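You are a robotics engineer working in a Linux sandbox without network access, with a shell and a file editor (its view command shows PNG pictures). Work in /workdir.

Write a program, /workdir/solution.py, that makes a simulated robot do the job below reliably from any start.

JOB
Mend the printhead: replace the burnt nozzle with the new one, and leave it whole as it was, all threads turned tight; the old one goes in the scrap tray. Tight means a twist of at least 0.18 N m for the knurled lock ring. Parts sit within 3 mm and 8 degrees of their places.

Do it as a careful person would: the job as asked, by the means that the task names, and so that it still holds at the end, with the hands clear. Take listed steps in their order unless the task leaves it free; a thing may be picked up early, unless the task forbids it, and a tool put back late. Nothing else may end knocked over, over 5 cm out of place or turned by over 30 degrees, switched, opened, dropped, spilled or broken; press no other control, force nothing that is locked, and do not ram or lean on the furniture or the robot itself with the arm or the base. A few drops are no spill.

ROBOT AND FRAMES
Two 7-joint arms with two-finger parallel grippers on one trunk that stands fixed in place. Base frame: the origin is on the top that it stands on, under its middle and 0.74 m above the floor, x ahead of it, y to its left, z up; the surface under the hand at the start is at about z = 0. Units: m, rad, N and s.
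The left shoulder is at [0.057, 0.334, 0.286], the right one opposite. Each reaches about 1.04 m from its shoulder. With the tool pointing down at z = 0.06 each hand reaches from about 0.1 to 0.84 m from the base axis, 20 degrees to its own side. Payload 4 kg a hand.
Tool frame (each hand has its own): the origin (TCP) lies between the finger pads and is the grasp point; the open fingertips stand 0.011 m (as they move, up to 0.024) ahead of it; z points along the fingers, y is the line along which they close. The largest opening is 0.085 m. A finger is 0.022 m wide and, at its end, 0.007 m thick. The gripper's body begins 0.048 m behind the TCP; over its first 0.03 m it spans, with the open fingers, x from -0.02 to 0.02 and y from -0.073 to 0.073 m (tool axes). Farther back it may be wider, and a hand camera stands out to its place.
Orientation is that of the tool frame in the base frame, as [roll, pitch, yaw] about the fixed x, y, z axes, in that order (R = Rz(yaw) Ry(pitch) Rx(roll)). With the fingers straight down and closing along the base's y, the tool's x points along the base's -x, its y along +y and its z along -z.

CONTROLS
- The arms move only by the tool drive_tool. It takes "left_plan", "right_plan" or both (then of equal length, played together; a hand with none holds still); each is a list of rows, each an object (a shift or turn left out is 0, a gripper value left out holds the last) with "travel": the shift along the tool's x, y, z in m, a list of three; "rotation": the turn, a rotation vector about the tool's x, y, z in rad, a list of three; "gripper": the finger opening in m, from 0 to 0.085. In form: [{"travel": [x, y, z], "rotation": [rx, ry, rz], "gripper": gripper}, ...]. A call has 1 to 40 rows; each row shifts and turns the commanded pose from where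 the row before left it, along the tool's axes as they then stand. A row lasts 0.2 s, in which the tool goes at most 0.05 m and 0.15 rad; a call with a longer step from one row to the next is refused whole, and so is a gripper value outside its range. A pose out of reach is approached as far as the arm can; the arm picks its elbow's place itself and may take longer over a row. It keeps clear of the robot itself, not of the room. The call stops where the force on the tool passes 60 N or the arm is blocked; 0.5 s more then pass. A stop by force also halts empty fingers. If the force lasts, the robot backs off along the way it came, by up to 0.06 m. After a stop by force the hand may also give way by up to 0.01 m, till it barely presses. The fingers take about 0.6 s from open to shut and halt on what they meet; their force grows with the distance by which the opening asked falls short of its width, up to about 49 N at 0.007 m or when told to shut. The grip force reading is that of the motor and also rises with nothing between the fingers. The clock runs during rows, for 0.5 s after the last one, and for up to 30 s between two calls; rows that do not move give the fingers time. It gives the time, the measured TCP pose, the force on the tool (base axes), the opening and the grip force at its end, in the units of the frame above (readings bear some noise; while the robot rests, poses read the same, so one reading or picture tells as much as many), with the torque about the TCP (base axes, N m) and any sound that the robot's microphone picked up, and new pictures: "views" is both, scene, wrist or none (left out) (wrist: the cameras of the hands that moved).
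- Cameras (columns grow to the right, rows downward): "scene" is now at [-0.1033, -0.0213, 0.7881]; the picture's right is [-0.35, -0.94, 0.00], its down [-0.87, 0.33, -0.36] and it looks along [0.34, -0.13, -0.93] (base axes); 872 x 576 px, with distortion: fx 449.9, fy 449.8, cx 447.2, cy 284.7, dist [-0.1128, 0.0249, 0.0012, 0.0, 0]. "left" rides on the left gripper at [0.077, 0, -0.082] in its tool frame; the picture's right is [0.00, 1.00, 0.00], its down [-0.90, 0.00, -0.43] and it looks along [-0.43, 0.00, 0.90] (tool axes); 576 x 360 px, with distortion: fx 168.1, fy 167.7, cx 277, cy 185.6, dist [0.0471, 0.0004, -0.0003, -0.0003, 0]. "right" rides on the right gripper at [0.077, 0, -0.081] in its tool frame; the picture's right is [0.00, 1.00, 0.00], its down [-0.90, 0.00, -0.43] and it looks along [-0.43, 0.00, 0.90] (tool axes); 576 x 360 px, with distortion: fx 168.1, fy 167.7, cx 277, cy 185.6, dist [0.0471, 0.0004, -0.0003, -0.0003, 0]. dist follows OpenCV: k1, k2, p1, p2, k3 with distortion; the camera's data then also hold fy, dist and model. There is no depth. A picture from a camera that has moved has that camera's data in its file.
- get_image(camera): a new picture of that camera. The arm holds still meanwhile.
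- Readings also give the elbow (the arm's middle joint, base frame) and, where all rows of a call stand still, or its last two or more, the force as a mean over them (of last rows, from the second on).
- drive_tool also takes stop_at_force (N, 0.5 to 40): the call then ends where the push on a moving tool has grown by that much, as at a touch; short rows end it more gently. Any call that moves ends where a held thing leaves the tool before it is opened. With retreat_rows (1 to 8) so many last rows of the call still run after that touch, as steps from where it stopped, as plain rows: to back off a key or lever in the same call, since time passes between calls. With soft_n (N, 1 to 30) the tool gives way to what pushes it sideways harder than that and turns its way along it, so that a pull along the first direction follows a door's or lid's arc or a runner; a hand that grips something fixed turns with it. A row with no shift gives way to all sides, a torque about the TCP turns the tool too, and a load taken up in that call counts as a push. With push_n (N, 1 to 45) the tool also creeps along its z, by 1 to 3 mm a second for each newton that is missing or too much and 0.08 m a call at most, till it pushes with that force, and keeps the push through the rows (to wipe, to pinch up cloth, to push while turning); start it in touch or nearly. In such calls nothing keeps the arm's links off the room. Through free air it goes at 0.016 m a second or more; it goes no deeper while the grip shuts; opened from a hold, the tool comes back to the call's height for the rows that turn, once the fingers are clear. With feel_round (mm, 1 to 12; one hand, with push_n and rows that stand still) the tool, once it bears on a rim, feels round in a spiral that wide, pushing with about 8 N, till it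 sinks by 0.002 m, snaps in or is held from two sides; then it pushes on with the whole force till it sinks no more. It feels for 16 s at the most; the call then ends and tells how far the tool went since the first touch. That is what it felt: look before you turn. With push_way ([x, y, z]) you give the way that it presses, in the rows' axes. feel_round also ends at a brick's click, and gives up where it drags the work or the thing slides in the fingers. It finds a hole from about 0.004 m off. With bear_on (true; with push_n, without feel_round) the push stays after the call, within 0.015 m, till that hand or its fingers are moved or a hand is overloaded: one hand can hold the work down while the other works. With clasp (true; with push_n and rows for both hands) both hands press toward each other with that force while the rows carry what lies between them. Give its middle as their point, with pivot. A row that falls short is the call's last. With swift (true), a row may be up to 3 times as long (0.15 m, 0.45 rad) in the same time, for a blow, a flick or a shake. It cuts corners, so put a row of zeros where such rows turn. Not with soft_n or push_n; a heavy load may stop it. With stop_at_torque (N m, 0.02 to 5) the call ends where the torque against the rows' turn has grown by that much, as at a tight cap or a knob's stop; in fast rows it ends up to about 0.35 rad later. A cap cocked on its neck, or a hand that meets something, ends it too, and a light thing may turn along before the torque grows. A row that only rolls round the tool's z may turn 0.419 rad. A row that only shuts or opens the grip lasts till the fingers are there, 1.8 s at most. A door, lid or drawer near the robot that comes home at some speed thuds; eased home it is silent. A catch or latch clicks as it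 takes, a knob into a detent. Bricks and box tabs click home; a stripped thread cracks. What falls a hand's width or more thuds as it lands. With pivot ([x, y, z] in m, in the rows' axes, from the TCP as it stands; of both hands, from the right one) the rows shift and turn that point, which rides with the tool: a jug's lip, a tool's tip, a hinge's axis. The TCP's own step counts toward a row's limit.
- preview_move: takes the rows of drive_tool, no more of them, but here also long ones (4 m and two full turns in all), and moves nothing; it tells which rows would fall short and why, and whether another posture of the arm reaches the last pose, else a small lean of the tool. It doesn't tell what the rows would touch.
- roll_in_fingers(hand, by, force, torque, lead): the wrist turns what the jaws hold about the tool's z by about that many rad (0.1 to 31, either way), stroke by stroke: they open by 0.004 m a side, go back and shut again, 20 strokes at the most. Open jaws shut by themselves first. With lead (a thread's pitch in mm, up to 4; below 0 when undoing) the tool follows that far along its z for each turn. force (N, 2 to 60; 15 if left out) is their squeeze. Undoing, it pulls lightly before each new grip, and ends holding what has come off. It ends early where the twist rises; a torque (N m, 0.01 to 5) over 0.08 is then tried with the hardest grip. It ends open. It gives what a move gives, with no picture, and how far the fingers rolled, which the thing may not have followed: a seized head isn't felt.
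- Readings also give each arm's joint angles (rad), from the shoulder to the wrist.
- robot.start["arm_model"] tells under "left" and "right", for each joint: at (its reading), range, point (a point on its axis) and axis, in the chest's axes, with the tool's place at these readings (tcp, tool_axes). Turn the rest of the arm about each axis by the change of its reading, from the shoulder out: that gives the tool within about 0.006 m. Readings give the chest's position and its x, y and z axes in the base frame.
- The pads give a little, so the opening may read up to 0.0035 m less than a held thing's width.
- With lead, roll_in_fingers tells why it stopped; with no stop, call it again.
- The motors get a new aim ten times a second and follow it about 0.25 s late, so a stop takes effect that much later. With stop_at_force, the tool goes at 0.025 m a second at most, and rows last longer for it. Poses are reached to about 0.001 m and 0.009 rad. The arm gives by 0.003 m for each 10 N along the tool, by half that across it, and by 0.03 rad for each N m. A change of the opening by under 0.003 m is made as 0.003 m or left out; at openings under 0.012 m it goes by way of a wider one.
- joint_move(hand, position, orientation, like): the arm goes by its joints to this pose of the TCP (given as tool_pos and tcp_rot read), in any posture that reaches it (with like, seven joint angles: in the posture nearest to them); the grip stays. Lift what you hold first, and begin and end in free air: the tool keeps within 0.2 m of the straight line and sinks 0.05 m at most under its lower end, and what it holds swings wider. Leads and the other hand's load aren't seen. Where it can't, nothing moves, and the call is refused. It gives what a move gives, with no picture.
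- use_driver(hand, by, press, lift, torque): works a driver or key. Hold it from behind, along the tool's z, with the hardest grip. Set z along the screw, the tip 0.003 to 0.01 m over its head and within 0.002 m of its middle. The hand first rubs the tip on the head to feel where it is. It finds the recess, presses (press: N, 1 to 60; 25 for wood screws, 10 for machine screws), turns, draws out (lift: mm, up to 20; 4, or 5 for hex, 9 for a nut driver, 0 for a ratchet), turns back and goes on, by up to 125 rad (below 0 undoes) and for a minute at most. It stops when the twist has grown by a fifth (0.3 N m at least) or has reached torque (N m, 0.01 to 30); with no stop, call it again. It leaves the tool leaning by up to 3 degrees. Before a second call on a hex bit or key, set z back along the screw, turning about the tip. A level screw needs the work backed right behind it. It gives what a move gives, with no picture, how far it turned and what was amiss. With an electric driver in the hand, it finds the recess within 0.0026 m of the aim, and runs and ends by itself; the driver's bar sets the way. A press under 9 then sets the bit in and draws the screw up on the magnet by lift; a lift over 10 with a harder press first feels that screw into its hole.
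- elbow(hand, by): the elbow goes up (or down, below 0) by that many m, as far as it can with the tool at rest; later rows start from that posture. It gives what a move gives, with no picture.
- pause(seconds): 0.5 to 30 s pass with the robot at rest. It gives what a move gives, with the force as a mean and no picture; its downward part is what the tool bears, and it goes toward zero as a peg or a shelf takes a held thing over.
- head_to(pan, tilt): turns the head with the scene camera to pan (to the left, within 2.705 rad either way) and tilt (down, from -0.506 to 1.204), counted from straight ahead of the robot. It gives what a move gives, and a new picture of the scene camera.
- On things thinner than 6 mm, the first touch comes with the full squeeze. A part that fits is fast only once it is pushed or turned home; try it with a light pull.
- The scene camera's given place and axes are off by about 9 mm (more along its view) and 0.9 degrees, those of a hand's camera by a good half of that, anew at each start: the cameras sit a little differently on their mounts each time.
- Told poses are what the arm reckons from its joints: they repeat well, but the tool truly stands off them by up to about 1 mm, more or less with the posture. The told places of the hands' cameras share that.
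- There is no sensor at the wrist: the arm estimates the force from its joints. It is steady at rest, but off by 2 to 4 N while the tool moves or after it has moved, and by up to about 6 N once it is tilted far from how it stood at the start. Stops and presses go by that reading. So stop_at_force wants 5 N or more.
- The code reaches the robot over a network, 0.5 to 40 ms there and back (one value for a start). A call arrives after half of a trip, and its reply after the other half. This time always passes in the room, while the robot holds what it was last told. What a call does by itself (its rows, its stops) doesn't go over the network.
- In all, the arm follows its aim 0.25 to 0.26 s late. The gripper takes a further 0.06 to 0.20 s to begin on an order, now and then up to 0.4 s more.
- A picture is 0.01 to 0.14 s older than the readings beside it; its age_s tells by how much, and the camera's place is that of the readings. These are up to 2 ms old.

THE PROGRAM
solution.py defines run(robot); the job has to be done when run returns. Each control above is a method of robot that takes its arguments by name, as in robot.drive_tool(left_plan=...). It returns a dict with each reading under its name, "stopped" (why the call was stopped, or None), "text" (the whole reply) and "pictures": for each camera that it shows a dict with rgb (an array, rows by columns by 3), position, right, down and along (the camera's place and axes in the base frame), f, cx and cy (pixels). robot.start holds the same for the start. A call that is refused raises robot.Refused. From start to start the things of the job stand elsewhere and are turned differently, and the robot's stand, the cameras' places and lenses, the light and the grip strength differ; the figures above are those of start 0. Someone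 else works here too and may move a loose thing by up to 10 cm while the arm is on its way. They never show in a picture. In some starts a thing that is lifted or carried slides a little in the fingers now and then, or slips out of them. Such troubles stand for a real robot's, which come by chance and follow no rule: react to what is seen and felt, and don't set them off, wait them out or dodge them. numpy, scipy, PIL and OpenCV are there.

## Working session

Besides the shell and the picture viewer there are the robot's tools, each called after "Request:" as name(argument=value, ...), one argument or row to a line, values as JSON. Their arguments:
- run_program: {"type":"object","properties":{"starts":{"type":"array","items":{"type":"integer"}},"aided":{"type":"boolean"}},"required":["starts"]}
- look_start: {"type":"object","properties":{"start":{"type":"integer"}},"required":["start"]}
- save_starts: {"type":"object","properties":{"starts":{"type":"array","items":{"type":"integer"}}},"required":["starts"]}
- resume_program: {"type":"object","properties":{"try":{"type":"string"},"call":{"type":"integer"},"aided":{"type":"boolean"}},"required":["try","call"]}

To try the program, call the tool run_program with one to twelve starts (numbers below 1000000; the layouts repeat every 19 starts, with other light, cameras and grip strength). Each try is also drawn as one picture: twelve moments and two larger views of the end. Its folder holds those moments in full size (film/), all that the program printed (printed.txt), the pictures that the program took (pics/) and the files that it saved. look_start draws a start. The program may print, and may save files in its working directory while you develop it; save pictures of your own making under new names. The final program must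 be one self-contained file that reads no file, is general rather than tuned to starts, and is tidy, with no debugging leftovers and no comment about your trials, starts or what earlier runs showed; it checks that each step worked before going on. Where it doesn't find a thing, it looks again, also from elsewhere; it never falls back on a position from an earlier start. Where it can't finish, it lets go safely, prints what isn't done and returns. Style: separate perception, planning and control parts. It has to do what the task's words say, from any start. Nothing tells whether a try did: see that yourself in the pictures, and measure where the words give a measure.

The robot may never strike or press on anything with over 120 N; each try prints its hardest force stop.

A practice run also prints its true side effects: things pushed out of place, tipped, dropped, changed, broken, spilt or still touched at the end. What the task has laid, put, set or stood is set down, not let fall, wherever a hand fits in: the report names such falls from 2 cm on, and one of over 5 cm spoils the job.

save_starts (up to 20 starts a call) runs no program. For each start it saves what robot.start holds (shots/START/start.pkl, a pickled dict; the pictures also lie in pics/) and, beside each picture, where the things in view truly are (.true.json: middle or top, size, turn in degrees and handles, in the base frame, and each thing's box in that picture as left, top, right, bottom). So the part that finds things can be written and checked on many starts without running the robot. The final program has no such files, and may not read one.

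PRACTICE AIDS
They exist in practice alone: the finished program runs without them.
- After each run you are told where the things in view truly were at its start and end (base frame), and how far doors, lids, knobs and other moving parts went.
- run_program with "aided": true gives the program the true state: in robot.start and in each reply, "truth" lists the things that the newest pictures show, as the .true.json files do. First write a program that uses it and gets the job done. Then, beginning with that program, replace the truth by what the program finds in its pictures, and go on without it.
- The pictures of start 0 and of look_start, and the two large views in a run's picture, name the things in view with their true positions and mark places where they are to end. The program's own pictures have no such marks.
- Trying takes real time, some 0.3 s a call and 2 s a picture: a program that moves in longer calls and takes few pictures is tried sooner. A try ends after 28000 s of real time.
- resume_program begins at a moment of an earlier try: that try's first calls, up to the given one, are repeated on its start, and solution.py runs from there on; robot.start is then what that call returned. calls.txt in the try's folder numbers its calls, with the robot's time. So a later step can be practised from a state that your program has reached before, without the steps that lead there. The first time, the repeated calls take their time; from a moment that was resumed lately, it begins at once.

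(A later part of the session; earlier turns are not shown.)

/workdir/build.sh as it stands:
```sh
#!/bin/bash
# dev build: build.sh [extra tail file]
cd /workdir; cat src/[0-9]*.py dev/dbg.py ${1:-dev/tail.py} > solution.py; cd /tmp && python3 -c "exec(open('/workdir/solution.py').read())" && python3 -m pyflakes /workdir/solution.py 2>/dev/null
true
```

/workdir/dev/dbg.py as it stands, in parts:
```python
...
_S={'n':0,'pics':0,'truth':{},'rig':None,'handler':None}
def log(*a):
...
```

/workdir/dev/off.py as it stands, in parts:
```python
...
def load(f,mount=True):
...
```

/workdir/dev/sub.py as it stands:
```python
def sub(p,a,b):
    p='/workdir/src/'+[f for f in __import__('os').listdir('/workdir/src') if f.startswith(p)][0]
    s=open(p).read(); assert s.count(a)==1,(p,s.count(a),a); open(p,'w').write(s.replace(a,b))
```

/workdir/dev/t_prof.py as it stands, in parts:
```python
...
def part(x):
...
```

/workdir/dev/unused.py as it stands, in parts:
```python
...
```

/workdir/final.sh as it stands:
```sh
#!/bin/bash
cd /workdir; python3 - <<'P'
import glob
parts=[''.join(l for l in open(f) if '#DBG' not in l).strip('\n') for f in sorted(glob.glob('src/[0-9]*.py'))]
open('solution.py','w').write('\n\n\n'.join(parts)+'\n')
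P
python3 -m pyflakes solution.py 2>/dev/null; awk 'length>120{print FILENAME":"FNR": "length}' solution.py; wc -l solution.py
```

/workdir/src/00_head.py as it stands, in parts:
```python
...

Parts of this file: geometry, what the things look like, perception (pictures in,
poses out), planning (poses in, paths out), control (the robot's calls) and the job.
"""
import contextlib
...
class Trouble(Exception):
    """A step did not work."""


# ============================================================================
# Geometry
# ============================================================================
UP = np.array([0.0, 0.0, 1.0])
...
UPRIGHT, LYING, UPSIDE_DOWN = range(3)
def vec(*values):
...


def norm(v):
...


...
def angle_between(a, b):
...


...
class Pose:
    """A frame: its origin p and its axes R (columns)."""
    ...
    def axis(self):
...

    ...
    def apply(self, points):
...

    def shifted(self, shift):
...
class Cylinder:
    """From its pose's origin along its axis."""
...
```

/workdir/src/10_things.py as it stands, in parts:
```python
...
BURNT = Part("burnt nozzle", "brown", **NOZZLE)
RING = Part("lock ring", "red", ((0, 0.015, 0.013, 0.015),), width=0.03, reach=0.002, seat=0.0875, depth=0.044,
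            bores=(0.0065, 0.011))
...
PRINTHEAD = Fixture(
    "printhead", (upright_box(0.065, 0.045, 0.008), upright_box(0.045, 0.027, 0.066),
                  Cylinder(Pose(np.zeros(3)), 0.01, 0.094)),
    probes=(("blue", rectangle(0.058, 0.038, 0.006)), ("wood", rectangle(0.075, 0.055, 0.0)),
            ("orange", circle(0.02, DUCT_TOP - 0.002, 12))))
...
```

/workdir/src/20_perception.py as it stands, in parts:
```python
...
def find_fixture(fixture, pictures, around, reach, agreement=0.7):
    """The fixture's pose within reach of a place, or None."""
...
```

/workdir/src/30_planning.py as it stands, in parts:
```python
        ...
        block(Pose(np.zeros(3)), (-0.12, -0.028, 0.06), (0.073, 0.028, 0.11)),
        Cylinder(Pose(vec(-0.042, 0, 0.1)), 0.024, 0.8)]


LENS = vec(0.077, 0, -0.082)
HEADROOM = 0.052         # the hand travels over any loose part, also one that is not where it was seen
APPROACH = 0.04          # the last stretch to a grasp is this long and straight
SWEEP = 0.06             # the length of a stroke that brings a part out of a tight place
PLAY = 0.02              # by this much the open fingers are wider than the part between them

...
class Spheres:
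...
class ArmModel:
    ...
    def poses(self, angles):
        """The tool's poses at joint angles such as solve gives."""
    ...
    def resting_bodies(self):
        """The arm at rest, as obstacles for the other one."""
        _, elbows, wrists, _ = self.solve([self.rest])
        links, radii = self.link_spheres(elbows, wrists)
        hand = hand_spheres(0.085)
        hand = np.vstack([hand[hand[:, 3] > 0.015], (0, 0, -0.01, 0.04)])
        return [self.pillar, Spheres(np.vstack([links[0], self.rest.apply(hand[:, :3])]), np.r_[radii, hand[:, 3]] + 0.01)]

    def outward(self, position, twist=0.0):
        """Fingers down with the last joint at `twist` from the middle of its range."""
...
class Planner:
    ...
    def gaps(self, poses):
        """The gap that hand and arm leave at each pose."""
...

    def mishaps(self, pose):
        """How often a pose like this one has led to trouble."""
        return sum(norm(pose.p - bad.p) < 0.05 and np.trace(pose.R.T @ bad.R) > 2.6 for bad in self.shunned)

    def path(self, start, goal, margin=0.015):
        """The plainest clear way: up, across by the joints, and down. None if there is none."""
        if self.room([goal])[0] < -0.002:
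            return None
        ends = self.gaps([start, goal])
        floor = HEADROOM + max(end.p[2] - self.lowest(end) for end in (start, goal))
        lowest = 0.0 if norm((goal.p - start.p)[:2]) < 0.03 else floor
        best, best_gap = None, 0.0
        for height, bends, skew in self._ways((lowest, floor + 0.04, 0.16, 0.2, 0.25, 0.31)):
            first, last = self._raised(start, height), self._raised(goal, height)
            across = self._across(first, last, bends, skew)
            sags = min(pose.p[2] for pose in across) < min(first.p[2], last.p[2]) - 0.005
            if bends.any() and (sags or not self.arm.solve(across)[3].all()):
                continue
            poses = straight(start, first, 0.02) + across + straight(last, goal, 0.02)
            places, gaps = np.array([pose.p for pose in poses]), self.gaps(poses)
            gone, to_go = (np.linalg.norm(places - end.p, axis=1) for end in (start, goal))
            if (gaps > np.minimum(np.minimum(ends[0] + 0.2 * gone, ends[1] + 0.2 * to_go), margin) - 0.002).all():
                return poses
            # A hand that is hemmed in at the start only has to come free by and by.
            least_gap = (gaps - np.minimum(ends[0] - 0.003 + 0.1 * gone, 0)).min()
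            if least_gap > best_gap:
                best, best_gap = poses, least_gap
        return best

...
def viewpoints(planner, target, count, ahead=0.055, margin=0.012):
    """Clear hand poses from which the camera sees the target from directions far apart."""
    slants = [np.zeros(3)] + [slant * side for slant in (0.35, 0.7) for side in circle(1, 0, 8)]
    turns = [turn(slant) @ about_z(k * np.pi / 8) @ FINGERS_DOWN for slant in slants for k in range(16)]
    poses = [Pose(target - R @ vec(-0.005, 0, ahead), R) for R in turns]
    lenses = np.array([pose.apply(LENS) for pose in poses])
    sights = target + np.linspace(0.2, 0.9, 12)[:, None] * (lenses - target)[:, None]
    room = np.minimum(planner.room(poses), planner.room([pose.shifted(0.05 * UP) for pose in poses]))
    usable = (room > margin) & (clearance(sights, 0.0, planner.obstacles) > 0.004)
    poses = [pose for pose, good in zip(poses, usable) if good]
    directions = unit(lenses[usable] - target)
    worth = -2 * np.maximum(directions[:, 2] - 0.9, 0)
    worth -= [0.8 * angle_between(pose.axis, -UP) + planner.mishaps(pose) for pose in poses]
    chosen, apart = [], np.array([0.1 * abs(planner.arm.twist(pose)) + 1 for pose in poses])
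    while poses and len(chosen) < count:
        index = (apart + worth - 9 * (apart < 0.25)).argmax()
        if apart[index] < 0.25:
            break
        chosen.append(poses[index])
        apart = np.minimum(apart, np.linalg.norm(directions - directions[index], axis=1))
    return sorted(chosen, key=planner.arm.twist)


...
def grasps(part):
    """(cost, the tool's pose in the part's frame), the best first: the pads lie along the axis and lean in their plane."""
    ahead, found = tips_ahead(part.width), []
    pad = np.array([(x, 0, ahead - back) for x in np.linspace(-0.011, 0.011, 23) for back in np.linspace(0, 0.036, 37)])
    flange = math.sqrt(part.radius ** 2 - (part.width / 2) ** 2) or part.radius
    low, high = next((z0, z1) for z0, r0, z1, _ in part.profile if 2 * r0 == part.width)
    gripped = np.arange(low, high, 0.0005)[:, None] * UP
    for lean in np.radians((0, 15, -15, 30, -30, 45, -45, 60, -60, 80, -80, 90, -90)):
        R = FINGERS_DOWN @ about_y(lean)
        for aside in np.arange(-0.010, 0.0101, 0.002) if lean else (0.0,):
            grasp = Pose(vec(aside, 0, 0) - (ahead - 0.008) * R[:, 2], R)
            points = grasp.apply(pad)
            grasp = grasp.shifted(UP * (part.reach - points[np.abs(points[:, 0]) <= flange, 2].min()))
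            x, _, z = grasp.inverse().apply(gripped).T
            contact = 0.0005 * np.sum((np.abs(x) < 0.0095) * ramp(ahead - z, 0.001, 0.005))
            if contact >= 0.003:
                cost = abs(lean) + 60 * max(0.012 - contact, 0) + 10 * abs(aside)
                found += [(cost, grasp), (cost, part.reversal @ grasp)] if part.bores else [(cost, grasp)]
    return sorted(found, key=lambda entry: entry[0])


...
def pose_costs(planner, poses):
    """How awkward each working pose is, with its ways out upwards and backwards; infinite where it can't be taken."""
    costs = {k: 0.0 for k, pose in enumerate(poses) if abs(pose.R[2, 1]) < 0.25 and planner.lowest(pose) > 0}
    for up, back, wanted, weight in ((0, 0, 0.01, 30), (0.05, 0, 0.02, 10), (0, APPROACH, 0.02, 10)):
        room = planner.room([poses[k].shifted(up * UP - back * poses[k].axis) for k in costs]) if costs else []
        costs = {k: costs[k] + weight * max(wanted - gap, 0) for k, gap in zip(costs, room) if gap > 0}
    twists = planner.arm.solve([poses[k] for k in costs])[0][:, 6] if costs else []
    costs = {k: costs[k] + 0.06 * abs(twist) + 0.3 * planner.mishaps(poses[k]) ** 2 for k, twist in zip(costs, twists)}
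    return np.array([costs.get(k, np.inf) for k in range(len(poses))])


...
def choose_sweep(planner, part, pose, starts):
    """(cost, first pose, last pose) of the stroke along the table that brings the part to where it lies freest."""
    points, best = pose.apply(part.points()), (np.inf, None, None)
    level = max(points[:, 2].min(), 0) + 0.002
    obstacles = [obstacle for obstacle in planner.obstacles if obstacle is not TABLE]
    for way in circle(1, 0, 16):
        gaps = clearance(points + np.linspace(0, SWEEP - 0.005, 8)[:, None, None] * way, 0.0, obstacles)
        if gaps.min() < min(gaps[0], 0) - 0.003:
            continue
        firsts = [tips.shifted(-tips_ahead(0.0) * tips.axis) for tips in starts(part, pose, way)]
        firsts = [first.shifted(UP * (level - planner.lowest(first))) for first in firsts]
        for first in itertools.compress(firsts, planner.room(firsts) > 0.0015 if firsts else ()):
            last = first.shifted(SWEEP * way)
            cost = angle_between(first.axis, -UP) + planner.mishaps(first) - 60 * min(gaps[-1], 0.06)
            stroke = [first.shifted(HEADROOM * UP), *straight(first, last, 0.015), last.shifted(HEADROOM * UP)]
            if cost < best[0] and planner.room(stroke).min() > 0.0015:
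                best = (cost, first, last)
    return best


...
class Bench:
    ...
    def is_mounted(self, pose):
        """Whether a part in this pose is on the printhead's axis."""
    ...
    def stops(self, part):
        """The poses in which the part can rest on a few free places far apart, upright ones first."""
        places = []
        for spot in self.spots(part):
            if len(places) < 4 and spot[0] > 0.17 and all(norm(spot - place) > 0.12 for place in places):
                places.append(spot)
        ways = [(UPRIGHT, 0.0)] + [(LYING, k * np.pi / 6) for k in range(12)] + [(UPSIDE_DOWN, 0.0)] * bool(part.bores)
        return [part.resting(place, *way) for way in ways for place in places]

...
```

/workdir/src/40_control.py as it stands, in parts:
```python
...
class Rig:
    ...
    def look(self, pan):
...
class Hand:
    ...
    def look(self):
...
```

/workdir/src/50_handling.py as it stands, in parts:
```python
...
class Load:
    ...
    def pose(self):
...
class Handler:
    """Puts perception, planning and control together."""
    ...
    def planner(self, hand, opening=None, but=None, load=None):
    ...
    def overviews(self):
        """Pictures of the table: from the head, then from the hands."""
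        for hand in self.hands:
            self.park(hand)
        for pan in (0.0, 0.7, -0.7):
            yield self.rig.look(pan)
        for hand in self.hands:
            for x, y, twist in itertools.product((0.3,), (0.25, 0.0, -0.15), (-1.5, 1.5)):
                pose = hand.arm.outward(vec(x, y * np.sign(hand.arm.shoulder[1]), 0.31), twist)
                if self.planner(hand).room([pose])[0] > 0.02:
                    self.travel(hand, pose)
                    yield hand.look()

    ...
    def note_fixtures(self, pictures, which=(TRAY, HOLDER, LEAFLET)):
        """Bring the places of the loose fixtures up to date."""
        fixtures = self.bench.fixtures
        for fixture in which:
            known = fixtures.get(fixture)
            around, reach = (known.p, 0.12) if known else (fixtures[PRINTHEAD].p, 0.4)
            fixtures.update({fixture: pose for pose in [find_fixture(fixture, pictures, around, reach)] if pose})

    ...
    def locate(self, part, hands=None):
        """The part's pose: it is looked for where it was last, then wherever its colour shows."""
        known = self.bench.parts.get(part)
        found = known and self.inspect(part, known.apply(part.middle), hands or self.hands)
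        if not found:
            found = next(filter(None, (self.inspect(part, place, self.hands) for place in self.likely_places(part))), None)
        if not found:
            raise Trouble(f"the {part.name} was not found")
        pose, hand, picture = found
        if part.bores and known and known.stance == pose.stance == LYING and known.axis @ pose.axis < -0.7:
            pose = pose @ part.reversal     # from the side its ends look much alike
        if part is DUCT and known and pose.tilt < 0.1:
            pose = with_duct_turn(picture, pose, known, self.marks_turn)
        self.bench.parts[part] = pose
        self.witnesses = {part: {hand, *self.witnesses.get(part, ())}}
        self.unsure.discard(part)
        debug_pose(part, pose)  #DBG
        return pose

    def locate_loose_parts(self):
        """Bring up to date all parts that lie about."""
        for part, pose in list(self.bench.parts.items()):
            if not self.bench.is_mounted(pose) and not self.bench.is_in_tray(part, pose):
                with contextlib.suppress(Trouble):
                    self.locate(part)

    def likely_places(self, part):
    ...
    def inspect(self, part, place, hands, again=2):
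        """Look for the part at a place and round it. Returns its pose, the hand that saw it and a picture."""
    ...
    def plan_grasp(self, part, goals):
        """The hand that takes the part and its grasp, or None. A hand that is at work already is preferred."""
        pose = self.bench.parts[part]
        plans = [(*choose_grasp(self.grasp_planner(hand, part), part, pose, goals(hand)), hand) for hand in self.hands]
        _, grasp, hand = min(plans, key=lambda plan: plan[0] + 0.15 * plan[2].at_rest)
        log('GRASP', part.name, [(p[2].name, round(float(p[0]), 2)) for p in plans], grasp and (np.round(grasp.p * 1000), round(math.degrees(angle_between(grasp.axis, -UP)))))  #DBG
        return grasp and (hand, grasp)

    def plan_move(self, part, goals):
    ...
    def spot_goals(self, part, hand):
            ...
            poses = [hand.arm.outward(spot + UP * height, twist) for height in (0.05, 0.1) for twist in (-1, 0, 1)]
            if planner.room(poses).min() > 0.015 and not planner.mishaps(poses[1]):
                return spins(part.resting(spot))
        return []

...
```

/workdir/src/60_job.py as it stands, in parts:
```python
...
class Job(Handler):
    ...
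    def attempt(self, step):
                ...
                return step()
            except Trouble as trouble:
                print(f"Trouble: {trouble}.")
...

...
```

```bash
cd /workdir && W=170 dev/T 029 64 "STEP put the new" "END" | grep -v "tilt 0.0 head 0 T0" | head -16; echo;  W=150 dev/T 029 65 "STEP put the new" "STEP screw" | grep -v "tilt 0.0 head 0 T0"; P="^SWEEP" W=110 dev/S 029
```

```text
G [left 0.9 right 0.28] [ 0. 0. 48.] 0
 check 0.91 0.4
DROP [0.12 0.062 0.103]
TROUBLE the has left the fingers
L 0.088 0.069 0.008 tilt 98.0 head 175 T98 a0 [-0.6 0.8 0.5]
L 0.088 0.069 0.008 tilt 98.0 head 175 T98 a0 [-0.7 0.6 0.5]
G [left inf right inf] None
SWEEP right 0.065 [0.088 0.07 0.024] [0.065 0.125 0.024] [ 0. 0. -1.]
L 0.065 0.124 0.008 tilt 98.0 head 174 T98 a0 [-0.8 0.8 0.5]
G [left inf right 1.62] [-16. 0. 46.] 30
NOPATH right [0.057 0.13 0.072] [1.58 0.65 -0.0 1.78 -0.0 0.71 0.39] [0.003 0.131 0.036] [2.18 1.3 -0.0 1.18 0.78 1.65 -2.66]
TROUBLE there is no clear way for the right hand
L 0.065 0.125 0.008 tilt 98.0 head 174 T98 a0 [-0.7 1.2 0.5]
L 0.065 0.124 0.008 tilt 98.0 head 173 T98 a0 [-1. 0.7 0.5]
G [left inf right 1.94] [-16. 0. 46.] 30
NOPATH right [0.058 0.121 0.072] [1.57 0.64 -0.0 1.81 0.0 0.69 -2.75] [0.003 0.132 0.036] [2.18 1.3 -0.0 1.17 0.78 1.66 -2.65]

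G [left 0.3 right 0.32] [ 0. 0. 48.] 0
 check 0.88 0.9
DROP [ 0.357 -0.055 0.109]
TROUBLE the has left the fingers
L 0.320 -0.081 0.011 tilt 93.0 head -140 T98 a0 [-0.1 1.4 -4.2]
L 0.321 -0.081 0.013 tilt 95.4 head -140 T98 a0 [ 0.7 1.4 -2.2]
G [left inf right inf] None
TROUBLE no hand can take the where it is
L 0.319 -0.082 0.015 tilt 100.1 head -142 T98 a0 [-1.5 0.2 -0.1]
L 0.319 -0.082 0.015 tilt 92.5 head -138 T98 a0 [-1.1 0.9 -0.5]
G [left inf right inf] None
TROUBLE no hand can take the where it is
L 0.321 -0.084 0.018 tilt 104.7 head -145 T98 a0 [ 0.3 -1.8 2.7]
L 0.320 -0.084 0.014 tilt 111.5 head -149 T98 a0 [-0.7 -1.7 -1.2]
G [left inf right inf] None
TROUBLE no hand can take the where it is
L 0.321 -0.084 0.018 tilt 102.7 head -147 T98 a0 [ 0.2 -1. 2.2]
L 0.320 -0.083 0.017 tilt 104.8 head -145 T98 a0 [-0.8 -0.4 1.7]
G [left inf right inf] None
SWEEP left 0.065 [ 0.32 -0.083 0.032] [ 0.32 -0.143 0.032] [ 0. 0. -1.]
L 0.322 -0.140 0.008 tilt 98.0 head -139 T98 a0 [-1.6 0.2 0.5]
G [left 2.47 right inf] [-20. 0. 36.] 90
 check 0.86 0.8
DROP [0.272 0.109 0.124]
TROUBLE the has left the fingers
L 0.238 0.104 0.008 tilt 98.0 head 41 T98 a0 [0.6 2.6 0.5]
L 0.238 0.104 0.008 tilt 98.0 head 41 T98 a0 [0.6 2.6 0.5]
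G [left inf right inf] None
SWEEP right 0.0 [0.272 0.105 0.026] [0.212 0.105 0.026] [ 0. 0. -1.]
L 0.202 0.121 0.008 tilt 98.0 head 27 T98 a0 [3.1 2. 0.5]
G [left inf right 2.45] [-20. 0. 36.] 90
 check 0.86 0.5
LOWERED [ 0.4 0.2 19.8]
FELT {} [ 0.4 0.4 19.8]
FELT {feel_round: 4} [-1.5 -2.1 -0.3]
 check 0.85 3.7
== runs/029_start57
SWEEP burnt nozzle right 0.065 [0.286 0.187 0.024] [0.346 0.187 0.024] [ 0.  0. -1.]
SWEEP new nozzle right 0.065 [0.259 0.183 0.024] [0.203 0.16  0.024] [ 0.  0. -1.]
== runs/029_start58
SWEEP new nozzle right 0.065 [0.298 0.25  0.024] [0.242 0.227 0.024] [ 0.  0. -1.]
== runs/029_start60
SWEEP new nozzle left 0.065 [ 0.239 -0.014  0.024] [ 0.299 -0.014  0.024] [ 0.  0. -1.]
== runs/029_start62
SWEEP burnt nozzle left 0.065 [ 0.338 -0.257  0.024] [ 0.361 -0.202  0.024] [ 0.  0. -1.]
SWEEP burnt nozzle left 0.0 [ 0.175 -0.1    0.026] [ 0.198 -0.156  0.026] [ 0.  0. -1.]
SWEEP new nozzle left 0.0 [ 0.401 -0.04   0.026] [ 0.378 -0.095  0.026] [ 0.  0. -1.]
SWEEP new nozzle left 0.065 [ 0.387 -0.107  0.024] [ 0.364 -0.051  0.024] [ 0.  0. -1.]
== runs/029_start64
SWEEP burnt nozzle right 0.0 [0.249 0.044 0.026] [0.272 0.1   0.026] [ 0.  0. -1.]
SWEEP new nozzle right 0.065 [0.088 0.07  0.024] [0.065 0.125 0.024] [ 0.  0. -1.]
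== runs/029_start65
SWEEP burnt nozzle right 0.0 [0.449 0.07  0.026] [0.426 0.015 0.026] [ 0.27 -0.66 -0.7 ]
SWEEP new nozzle left 0.065 [ 0.32  -0.083  0.032] [ 0.32  -0.143  0.032] [ 0.  0. -1.]
SWEEP new nozzle right 0.0 [0.272 0.105 0.026] [0.212 0.105 0.026] [ 0.  0. -1.]
```

```bash
cd /workdir && python3 - <<'E'
exec(open('dev/sub.py').read())
sub('30','''    costs = {k: costs[k] + 0.06 * abs(twist) + 0.3 * planner.mishaps(poses[k]) ** 2 for k, twist in zip(costs, twists)}
''','''    costs = {k: costs[k] + 0.06 * abs(twist) + planner.distrust(poses[k]) for k, twist in zip(costs, twists)}
''')
sub('30','''    def mishaps(self, pose):
        """How often a pose like this one has led to trouble."""
        return sum(norm(pose.p - bad.p) < 0.05 and np.trace(pose.R.T @ bad.R) > 2.6 for bad in self.shunned)
''','''    def distrust(self, pose):
        """A cost that grows each time that a pose like this one leads to trouble."""
        mishaps = sum(norm(pose.p - bad.p) < 0.05 and np.trace(pose.R.T @ bad.R) > 2.6 for bad in self.shunned)
        return (0.0, 0.5, 1.5, np.inf)[min(mishaps, 3)]
''')
sub('30','''+ planner.mishaps(pose) for pose in poses]''','''+ 2 * planner.distrust(pose) for pose in poses]''')
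sub('30','''            cost = angle_between(first.axis, -UP) + planner.mishaps(first) - 60 * min(gaps[-1], 0.06)
''','''            freedom = min(gaps[-1], 0.06) - 0.5 * max(CRAMPED - last.p[0], 0)
            cost = angle_between(first.axis, -UP) + planner.distrust(first.shifted(0.03 * UP)) - 60 * freedom
''')
sub('30','spot[0] > 0.17 and','spot[0] > CRAMPED and')
sub('30','''PLAY = 0.02 ''','''CRAMPED = 0.17           # nearer to the trunk than this, the arms have few ways to take a part
PLAY = 0.02 ''')
sub('50','not planner.mishaps(poses[1])','not planner.distrust(poses[1])')
E
grep -n mishaps src/*.py dev/*.py; sed -n '/^def viewpoints/,/^@cache/p' src/30_planning.py
```

```text
src/30_planning.py:179:        mishaps = sum(norm(pose.p - bad.p) < 0.05 and np.trace(pose.R.T @ bad.R) > 2.6 for bad in self.shunned)
src/30_planning.py:180:        return (0.0, 0.5, 1.5, np.inf)[min(mishaps, 3)]
dev/solution_028.py:822:    def mishaps(self, pose):
dev/solution_028.py:902:    worth -= [0.8 * angle_between(pose.axis, -UP) + planner.mishaps(pose) for pose in poses]
dev/solution_028.py:946:    costs = {k: costs[k] + 0.06 * abs(twist) + 0.3 * planner.mishaps(poses[k]) ** 2 for k, twist in zip(costs, twists)}
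dev/solution_028.py:1002:            cost = angle_between(hand.axis, -UP) + planner.mishaps(first) - 60 * min(gaps[-1], 0.06)
dev/solution_028.py:1595:            if planner.room(poses).min() > 0.015 and not planner.mishaps(poses[1]):
def viewpoints(planner, target, count, ahead=0.055, margin=0.012):
    """Clear hand poses from which the camera sees the target from directions far apart."""
    slants = [np.zeros(3)] + [slant * side for slant in (0.35, 0.7) for side in circle(1, 0, 8)]
    turns = [turn(slant) @ about_z(k * np.pi / 8) @ FINGERS_DOWN for slant in slants for k in range(16)]
    poses = [Pose(target - R @ vec(-0.005, 0, ahead), R) for R in turns]
    lenses = np.array([pose.apply(LENS) for pose in poses])
    sights = target + np.linspace(0.2, 0.9, 12)[:, None] * (lenses - target)[:, None]
    room = np.minimum(planner.room(poses), planner.room([pose.shifted(0.05 * UP) for pose in poses]))
    usable = (room > margin) & (clearance(sights, 0.0, planner.obstacles) > 0.004)
    poses = [pose for pose, good in zip(poses, usable) if good]
    directions = unit(lenses[usable] - target)
    worth = -2 * np.maximum(directions[:, 2] - 0.9, 0)
    worth -= [0.8 * angle_between(pose.axis, -UP) + 2 * planner.distrust(pose) for pose in poses]
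    chosen, apart = [], np.array([0.1 * abs(planner.arm.twist(pose)) + 1 for pose in poses])
    while poses and len(chosen) < count:
        index = (apart + worth - 9 * (apart < 0.25)).argmax()
        if apart[index] < 0.25:
            break
        chosen.append(poses[index])
        apart = np.minimum(apart, np.linalg.norm(directions - directions[index], axis=1))
    return sorted(chosen, key=planner.arm.twist)


@cache
```

```bash
cd /workdir && ls runs/023_start52 | head -20; ls runs/023_start52/pics | wc -l; python3 - <<'E'
import glob,numpy as np,cv2
from PIL import Image
for d in ('runs/023_start52/pics','shots/18/pics','runs/023_start52/film'):
    fs=sorted(glob.glob(d+'/*.png')+glob.glob(d+'/*.jpg'))
    for f in fs[:4]:
        a=np.asarray(Image.open(f).convert('RGB')).astype(float)
        b=cv2.GaussianBlur(a,(0,0),8)
        print(f,a.shape,'mean',a.mean((0,1)).round(2),'max',a.max(),'sd',a.std().round(2),'blurred range',b.min().round(2),b.max().round(2))
E
```

```text
005_overviews.pkl
006_overviews.pkl
007_overviews.pkl
009_overviews.pkl
011_overviews.pkl
014_overviews.pkl
016_overviews.pkl
019_overviews.pkl
021_overviews.pkl
024_overviews.pkl
026_overviews.pkl
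028_overviews.pkl
031_overviews.pkl
033_overviews.pkl
036_overviews.pkl
039_overviews.pkl
040_overviews.pkl
041_overviews.pkl
043_overviews.pkl
045_overviews.pkl
248
runs/023_start52/pics/000_left.png (360, 576, 3) mean [0.52 0.48 0.39] max 250.0 sd 3.42 blurred range 0.22 55.74
runs/023_start52/pics/000_right.png (360, 576, 3) mean [0.39 0.39 0.38] max 61.0 sd 0.9 blurred range 0.24 8.53
runs/023_start52/pics/000_scene.png (576, 872, 3) mean [0.63 0.63 0.63] max 8.0 sd 0.96 blurred range 0.35 0.94
runs/023_start52/pics/007_scene.png (576, 872, 3) mean [0.75 0.72 0.66] max 253.0 sd 3.33 blurred range 0.38 54.21
shots/18/pics/000_left.png (360, 576, 3) mean [0.61 0.61 0.61] max 9.0 sd 0.94 blurred range 0.38 0.97
shots/18/pics/000_right.png (360, 576, 3) mean [0.89 0.89 0.89] max 11.0 sd 1.33 blurred range 0.61 1.25
shots/18/pics/000_scene.png (576, 872, 3) mean [0.25 0.25 0.24] max 209.0 sd 1.28 blurred range 0.13 39.04
runs/023_start52/film/00_0s.png (400, 640, 3) mean [0. 0. 0.] max 0.0 sd 0.0 blurred range 0.0 0.0
runs/023_start52/film/01_45s.png (400, 640, 3) mean [0. 0. 0.] max 0.0 sd 0.0 blurred range 0.0 0.0
runs/023_start52/film/02_108s.png (400, 640, 3) mean [0. 0. 0.] max 0.0 sd 0.0 blurred range 0.0 0.0
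runs/023_start52/film/03_143s.png (400, 640, 3) mean [0.14 0.09 0.02] max 209.0 sd 2.84 blurred range 0.0 64.77
```

```bash
cd /workdir && python3 - <<'E'
import glob,numpy as np,cv2
from PIL import Image
fs=sorted(glob.glob('runs/023_start52/pics/*.png'))
sc=[]
for f in fs:
    a=np.asarray(Image.open(f).convert('RGB')).astype(float); sc.append(((a.max(2)>25).mean(),f))
sc.sort(reverse=True); print([(round(s,4),f[-14:]) for s,f in sc[:8]], len(fs), np.median([s for s,_ in sc]))
ims=[cv2.resize(((np.asarray(Image.open(f).convert('RGB'))/255.)**0.45*255).astype(np.uint8),(480,300)) for _,f in sc[:4]]
Image.fromarray(np.vstack([np.hstack(ims[:2]),np.hstack(ims[2:])])).save('/tmp/black.png')
E
```

```text
[(np.float64(0.0017), 's/000_left.png'), (np.float64(0.001), '/007_scene.png'), (np.float64(0.001), '/154_right.png'), (np.float64(0.0009), 's/065_left.png'), (np.float64(0.0009), 's/253_left.png'), (np.float64(0.0009), 's/180_left.png'), (np.float64(0.0009), 's/104_left.png'), (np.float64(0.0009), 's/289_left.png')] 124 0.0
```

View /tmp/black.png

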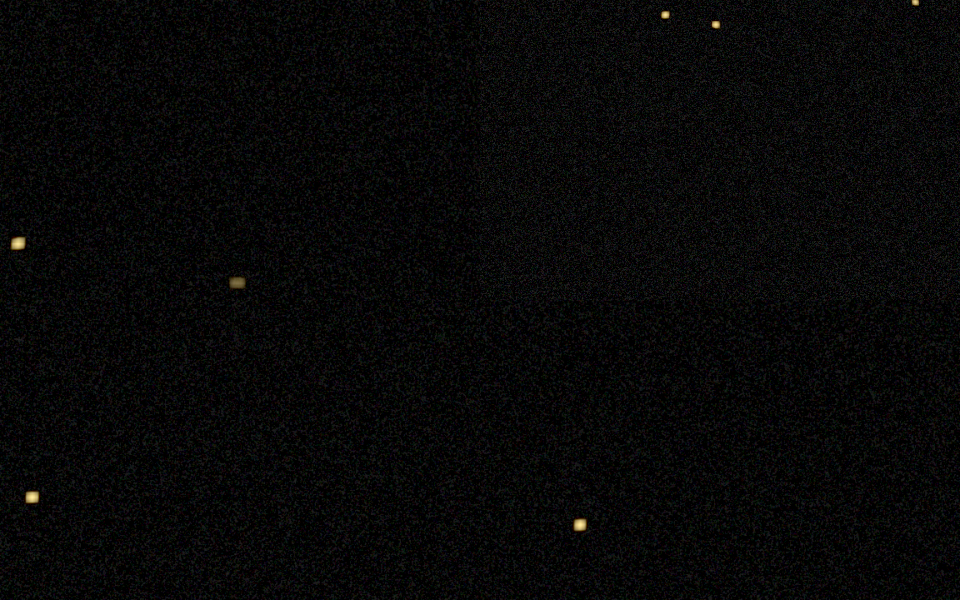

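```bash
cd /workdir && python3 - <<'E'
exec(open('dev/sub.py').read())
sub('00','''    """A step did not work."""
''','''    """A step did not work."""


SETBACKS = (Trouble, ValueError, cv2.error)     # the last two: a fit that fails on a poor picture
''')
sub('60','except Trouble as trouble:','except SETBACKS as trouble:')
sub('60','with contextlib.suppress(Trouble):','with contextlib.suppress(*SETBACKS):')
sub('30','''            # A hand that is hemmed in at the start only has to come free by and by.''','''            # A hand that sets out hemmed in only has to come free by and by.''')
sub('30','''        hand = np.vstack([hand[hand[:, 3] > 0.015], (0, 0, -0.01, 0.04)])
        return [self.pillar, Spheres(np.vstack([links[0], self.rest.apply(hand[:, :3])]), np.r_[radii, hand[:, 3]] + 0.01)]''','''        hand = np.vstack([hand[hand[:, 3] > 0.015], (0, 0, -0.01, 0.04)])
        centres = np.vstack([links[0], self.rest.apply(hand[:, :3])])
        return [self.pillar, Spheres(centres, np.r_[radii, hand[:, 3]] + 0.01)]''')
sub('30','''    """(cost, the tool's pose in the part's frame), the best first: the pads lie along the axis and lean in their plane."""''','''    """(cost, the tool's pose in the part's frame), the best first. The pads lie along the part's axis."""''')
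sub('50','''            found = next(filter(None, (self.inspect(part, place, self.hands) for place in self.likely_places(part))), None)
''','''            inspections = (self.inspect(part, place, self.hands) for place in self.likely_places(part))
            found = next(filter(None, inspections), None)
''')
sub('50','''            for x, y, twist in itertools.product((0.3,), (0.25, 0.0, -0.15), (-1.5, 1.5)):
                pose = hand.arm.outward(vec(x, y * np.sign(hand.arm.shoulder[1]), 0.31), twist)''','''            for y, twist in itertools.product((0.25, 0.0, -0.15), (-1.5, 1.5)):
                pose = hand.arm.outward(vec(0.3, y * np.sign(hand.arm.shoulder[1]), 0.31), twist)''')
sub('50','''            fixtures.update({fixture: pose for pose in [find_fixture(fixture, pictures, around, reach)] if pose})''','''            pose = find_fixture(fixture, pictures, around, reach)
            if pose:
                fixtures[fixture] = pose''')
sub('50','''        pose = self.bench.parts[part]
        means = [(drag_starts, part.length, PLAY)] * (pose.stance == LYING) + [(push_starts, 0.0, 0.0)]
        for starts, width, play in [] if self.bench.is_mounted(pose) else means:
''','''        pose = self.bench.parts[part]
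        if self.bench.is_mounted(pose):
            raise Trouble(f"no hand can take the {part.name} off the {PRINTHEAD.name}")
        drag, push = (drag_starts, part.length, PLAY), (push_starts, 0.0, 0.0)
        for starts, width, play in (drag, push) if pose.stance == LYING else (push,):
''')
sub('30','''        Cylinder(Pose(vec(-0.042, 0, 0.1)), 0.024, 0.8)]


LENS = vec(0.077, 0, -0.082)
''','''        Cylinder(Pose(vec(-0.042, 0, 0.1)), 0.024, 0.8)]
LENS = vec(0.077, 0, -0.082)

''')
sub('00','''Parts of this file: geometry, what the things look like, perception (pictures in,
poses out), planning (poses in, paths out), control (the robot's calls) and the job.''','''Parts of this file: geometry, what the things look like, perception (pictures in,
poses out), planning (poses in, paths out), control (the robot's calls), handling
(finding, taking and placing a part) and the job.''')
E
./final.sh; python3 dev/unused.py
cat > dev/tail_giveup.py <<'E'
# practice only: make the placing of a part fail for good, to see the way of giving up
_run=run
def run(robot):
    try: _run(robot)
    except Exception as e:
        log(_tb.format_exc()); print('EXC',repr(e)[:150])
    _S['handler'].rig.look(0.0)
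_hover=Handler.hover
def _bad_hover(self,goals,height):
    if self.load.part is (RING if self.axes[self.load.hand][0]>0.27 else BURNT): raise Trouble('made to fail')
    return _hover(self,goals,height)
Handler.hover=_bad_hover
E
./build.sh dev/tail_giveup.py
```

```text
1868 solution.py
unused arg drag_starts _
unused def run
```

Request:
run_program(
  starts=[57,64],
  aided=true,
)

```text
start 57: the program ran to its end; ended at 282 s after 87 calls; force stops 0; side effects: none; picture: runs/030_start57/film.png
truly, at the start (base frame, m): new nozzle middle [0.158, 0.051, 0.023], turned -156.0 degrees; knurled lock ring middle [0.29, 0.065, 0.094], turned -90.0 degrees; fan duct middle [0.29, 0.065, 0.087], turned -90.0 degrees; burnt nozzle middle [0.29, 0.065, 0.097], turned -90.0 degrees; scrap tray top [0.29, -0.175, 0.004], turned -90.0 degrees; nozzle holder middle [0.27, 0.255, 0.014], turned -90.0 degrees; scrap tray middle [0.29, -0.175, 0.013], turned -90.0 degrees; printhead leaflet middle [0.622, -0.008, 0.133], turned -90.0 degrees
truly, at the end (base frame, m): new nozzle middle [0.158, 0.051, 0.023], turned -156.0 degrees; knurled lock ring middle [0.29, 0.065, 0.097], turned -20.0 degrees; fan duct middle [0.43, 0.065, 0.021], turned -75.0 degrees; burnt nozzle middle [0.29, 0.065, 0.097], turned -91.0 degrees; scrap tray top [0.29, -0.175, 0.004], turned -90.0 degrees; nozzle holder middle [0.27, 0.255, 0.014], turned -90.0 degrees; scrap tray middle [0.29, -0.175, 0.013], turned -90.0 degrees
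Trouble: made to fail.
Trouble: made to fail.
Trouble: made to fail.
Trouble: made to fail.
Trouble: made to fail.
Trouble: made to fail.
Trouble: made to fail.
Trouble: made to fail.
Not done: unscrew the lock ring; put the burnt nozzle in the scrap tray; put the new nozzle in; screw the lock ring tight; press the fan duct home; take the hands clear.

start 64: the program ran to its end; ended at 306 s after 97 calls; force stops 0; side effects: none; picture: runs/030_start64/film.png
truly, at the start (base frame, m): new nozzle middle [0.205, 0.293, 0.023], turned -159.0 degrees; fan duct middle [0.19, 0.015, 0.087], turned -90.0 degrees; burnt nozzle middle [0.19, 0.015, 0.097], turned -90.0 degrees; scrap tray top [0.19, -0.225, 0.004], turned -90.0 degrees; printhead leaflet middle [0.448, -0.069, 0.133], turned -90.0 degrees; scrap tray middle [0.19, -0.225, 0.013], turned -90.0 degrees; nozzle holder middle [0.17, 0.205, 0.014], turned -90.0 degrees
truly, at the end (base frame, m): new nozzle middle [0.205, 0.293, 0.023], turned -159.0 degrees; knurled lock ring middle [0.29, 0.055, 0.007], turned -148.0 degrees; fan duct middle [0.27, -0.104, 0.021], turned -120.0 degrees; burnt nozzle middle [0.19, 0.015, 0.097], turned -91.0 degrees; scrap tray top [0.19, -0.225, 0.004], turned -90.0 degrees; scrap tray middle [0.19, -0.225, 0.013], turned -90.0 degrees; printhead leaflet middle [0.448, -0.069, 0.133], turned -90.0 degrees; nozzle holder middle [0.17, 0.205, 0.014], turned -90.0 degrees
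Trouble: made to fail.
Trouble: made to fail.
Trouble: made to fail.
Trouble: made to fail.
Trouble: made to fail.
Trouble: made to fail.
Trouble: made to fail.
Trouble: made to fail.
Not done: put the burnt nozzle in the scrap tray; put the new nozzle in; screw the lock ring tight; press the fan duct home; take the hands clear.
```

```bash
cd /workdir && ./final.sh && grep -n -i -E "\blog\(|debug|DBG|truth|open\(|pickle|trial" solution.py; grep -n "#" solution.py | grep -v "# ===" | cut -c1-140
```

```text
1868 solution.py
359:        redness, yellowness = np.log(rgb[..., 0] / rgb[..., 1]), np.log(rgb[..., 1] / rgb[..., 2])
501:                found.append((abs(math.log(size)), pixel))
626:    darkness, middle = -np.log(picture.brightness + 0.1), np.zeros(3)
29:SETBACKS = (Trouble, ValueError, cv2.error)     # the last two: a fit that fails on a poor picture
33:# Geometry
163:# The things of the job
186:    profile: tuple       # the stretches (z0, r0, z1, r1) that show in its colour
187:    width: float         # where it is gripped
188:    reach: float         # the fingertips stay this far above its foot
189:    seat: float          # the height of its foot on the printhead
190:    depth: float         # how far it goes up till it is well clear of the printhead
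192:    bores: tuple = ()    # of a hollow part: the radii of the hole in its top and of the mouth at its foot
243:    solids: tuple        # the room that it takes
293:# The leaflet leans back, and is known by its lower edge and by the colours of its lower row of drawings.
305:# Perception
412:# ---- Outlines ---------------------------------------------------------------
455:    agreement: float     # the share of outline and colour that coincide
576:# ---- Fixtures ---------------------------------------------------------------
620:# ---- The duct's marks, and the hands' cameras -------------------------------
660:# Planning
669:HEADROOM = 0.052         # the hand travels over any loose part, also one that is not where it was seen
670:APPROACH = 0.04          # the last stretch to a grasp is this long and straight
671:SWEEP = 0.06             # the length of a stroke that brings a part out of a tight place
672:CRAMPED = 0.17           # nearer to the trunk than this, the arms have few ways to take a part
673:PLAY = 0.02              # by this much the open fingers are wider than the part between them
725:    LEAST_BENDS = vec(0.4, 0.3)      # of elbow and wrist
726:    STEPS = vec(0.045, 0.045, 0.045, 0.05, 0.08, 0.08, 0.11)     # the most that each joint turns in a row
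859:            # A hand that sets out hemmed in only has to come free by and by.
1051:        self.overview = None    # a picture that shows where the table is bare
1112:# Control
1260:# Handling: finding, taking and placing parts
1292:        self.axes = {}          # the printhead's axis, as each hand reckons it
1294:        self.unsure = set()     # parts that may not be where they were last known
1295:        self.witnesses = {}     # the part that has just been located, and the hands that have looked at it
1296:        self.marks_turn = None  # of the duct's marks as they were at first
1297:        self.attempted = None   # the pose that a hand last set out for
1298:        self.shunned = []       # such poses that led to trouble
1300:    # ---- Moving about ----
1335:    # ---- Looking ----
1427:            pose = pose @ part.reversal     # from the side its ends look much alike
1490:    # ---- Taking and placing ----
1677:# The job
1680:PITCH = 1.0              # of the lock ring's thread, mm
1681:THREAD = 0.003           # the ring comes off this far above its seat
1682:TORQUE = 0.4             # N m, well over what counts as tight
1683:STRADDLE = 0.024         # the opening at which the fingers pass the nozzle and meet the duct's top
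1692:        self.ring_turn = 0.0    # how far the ring has been screwed on since it came off
```

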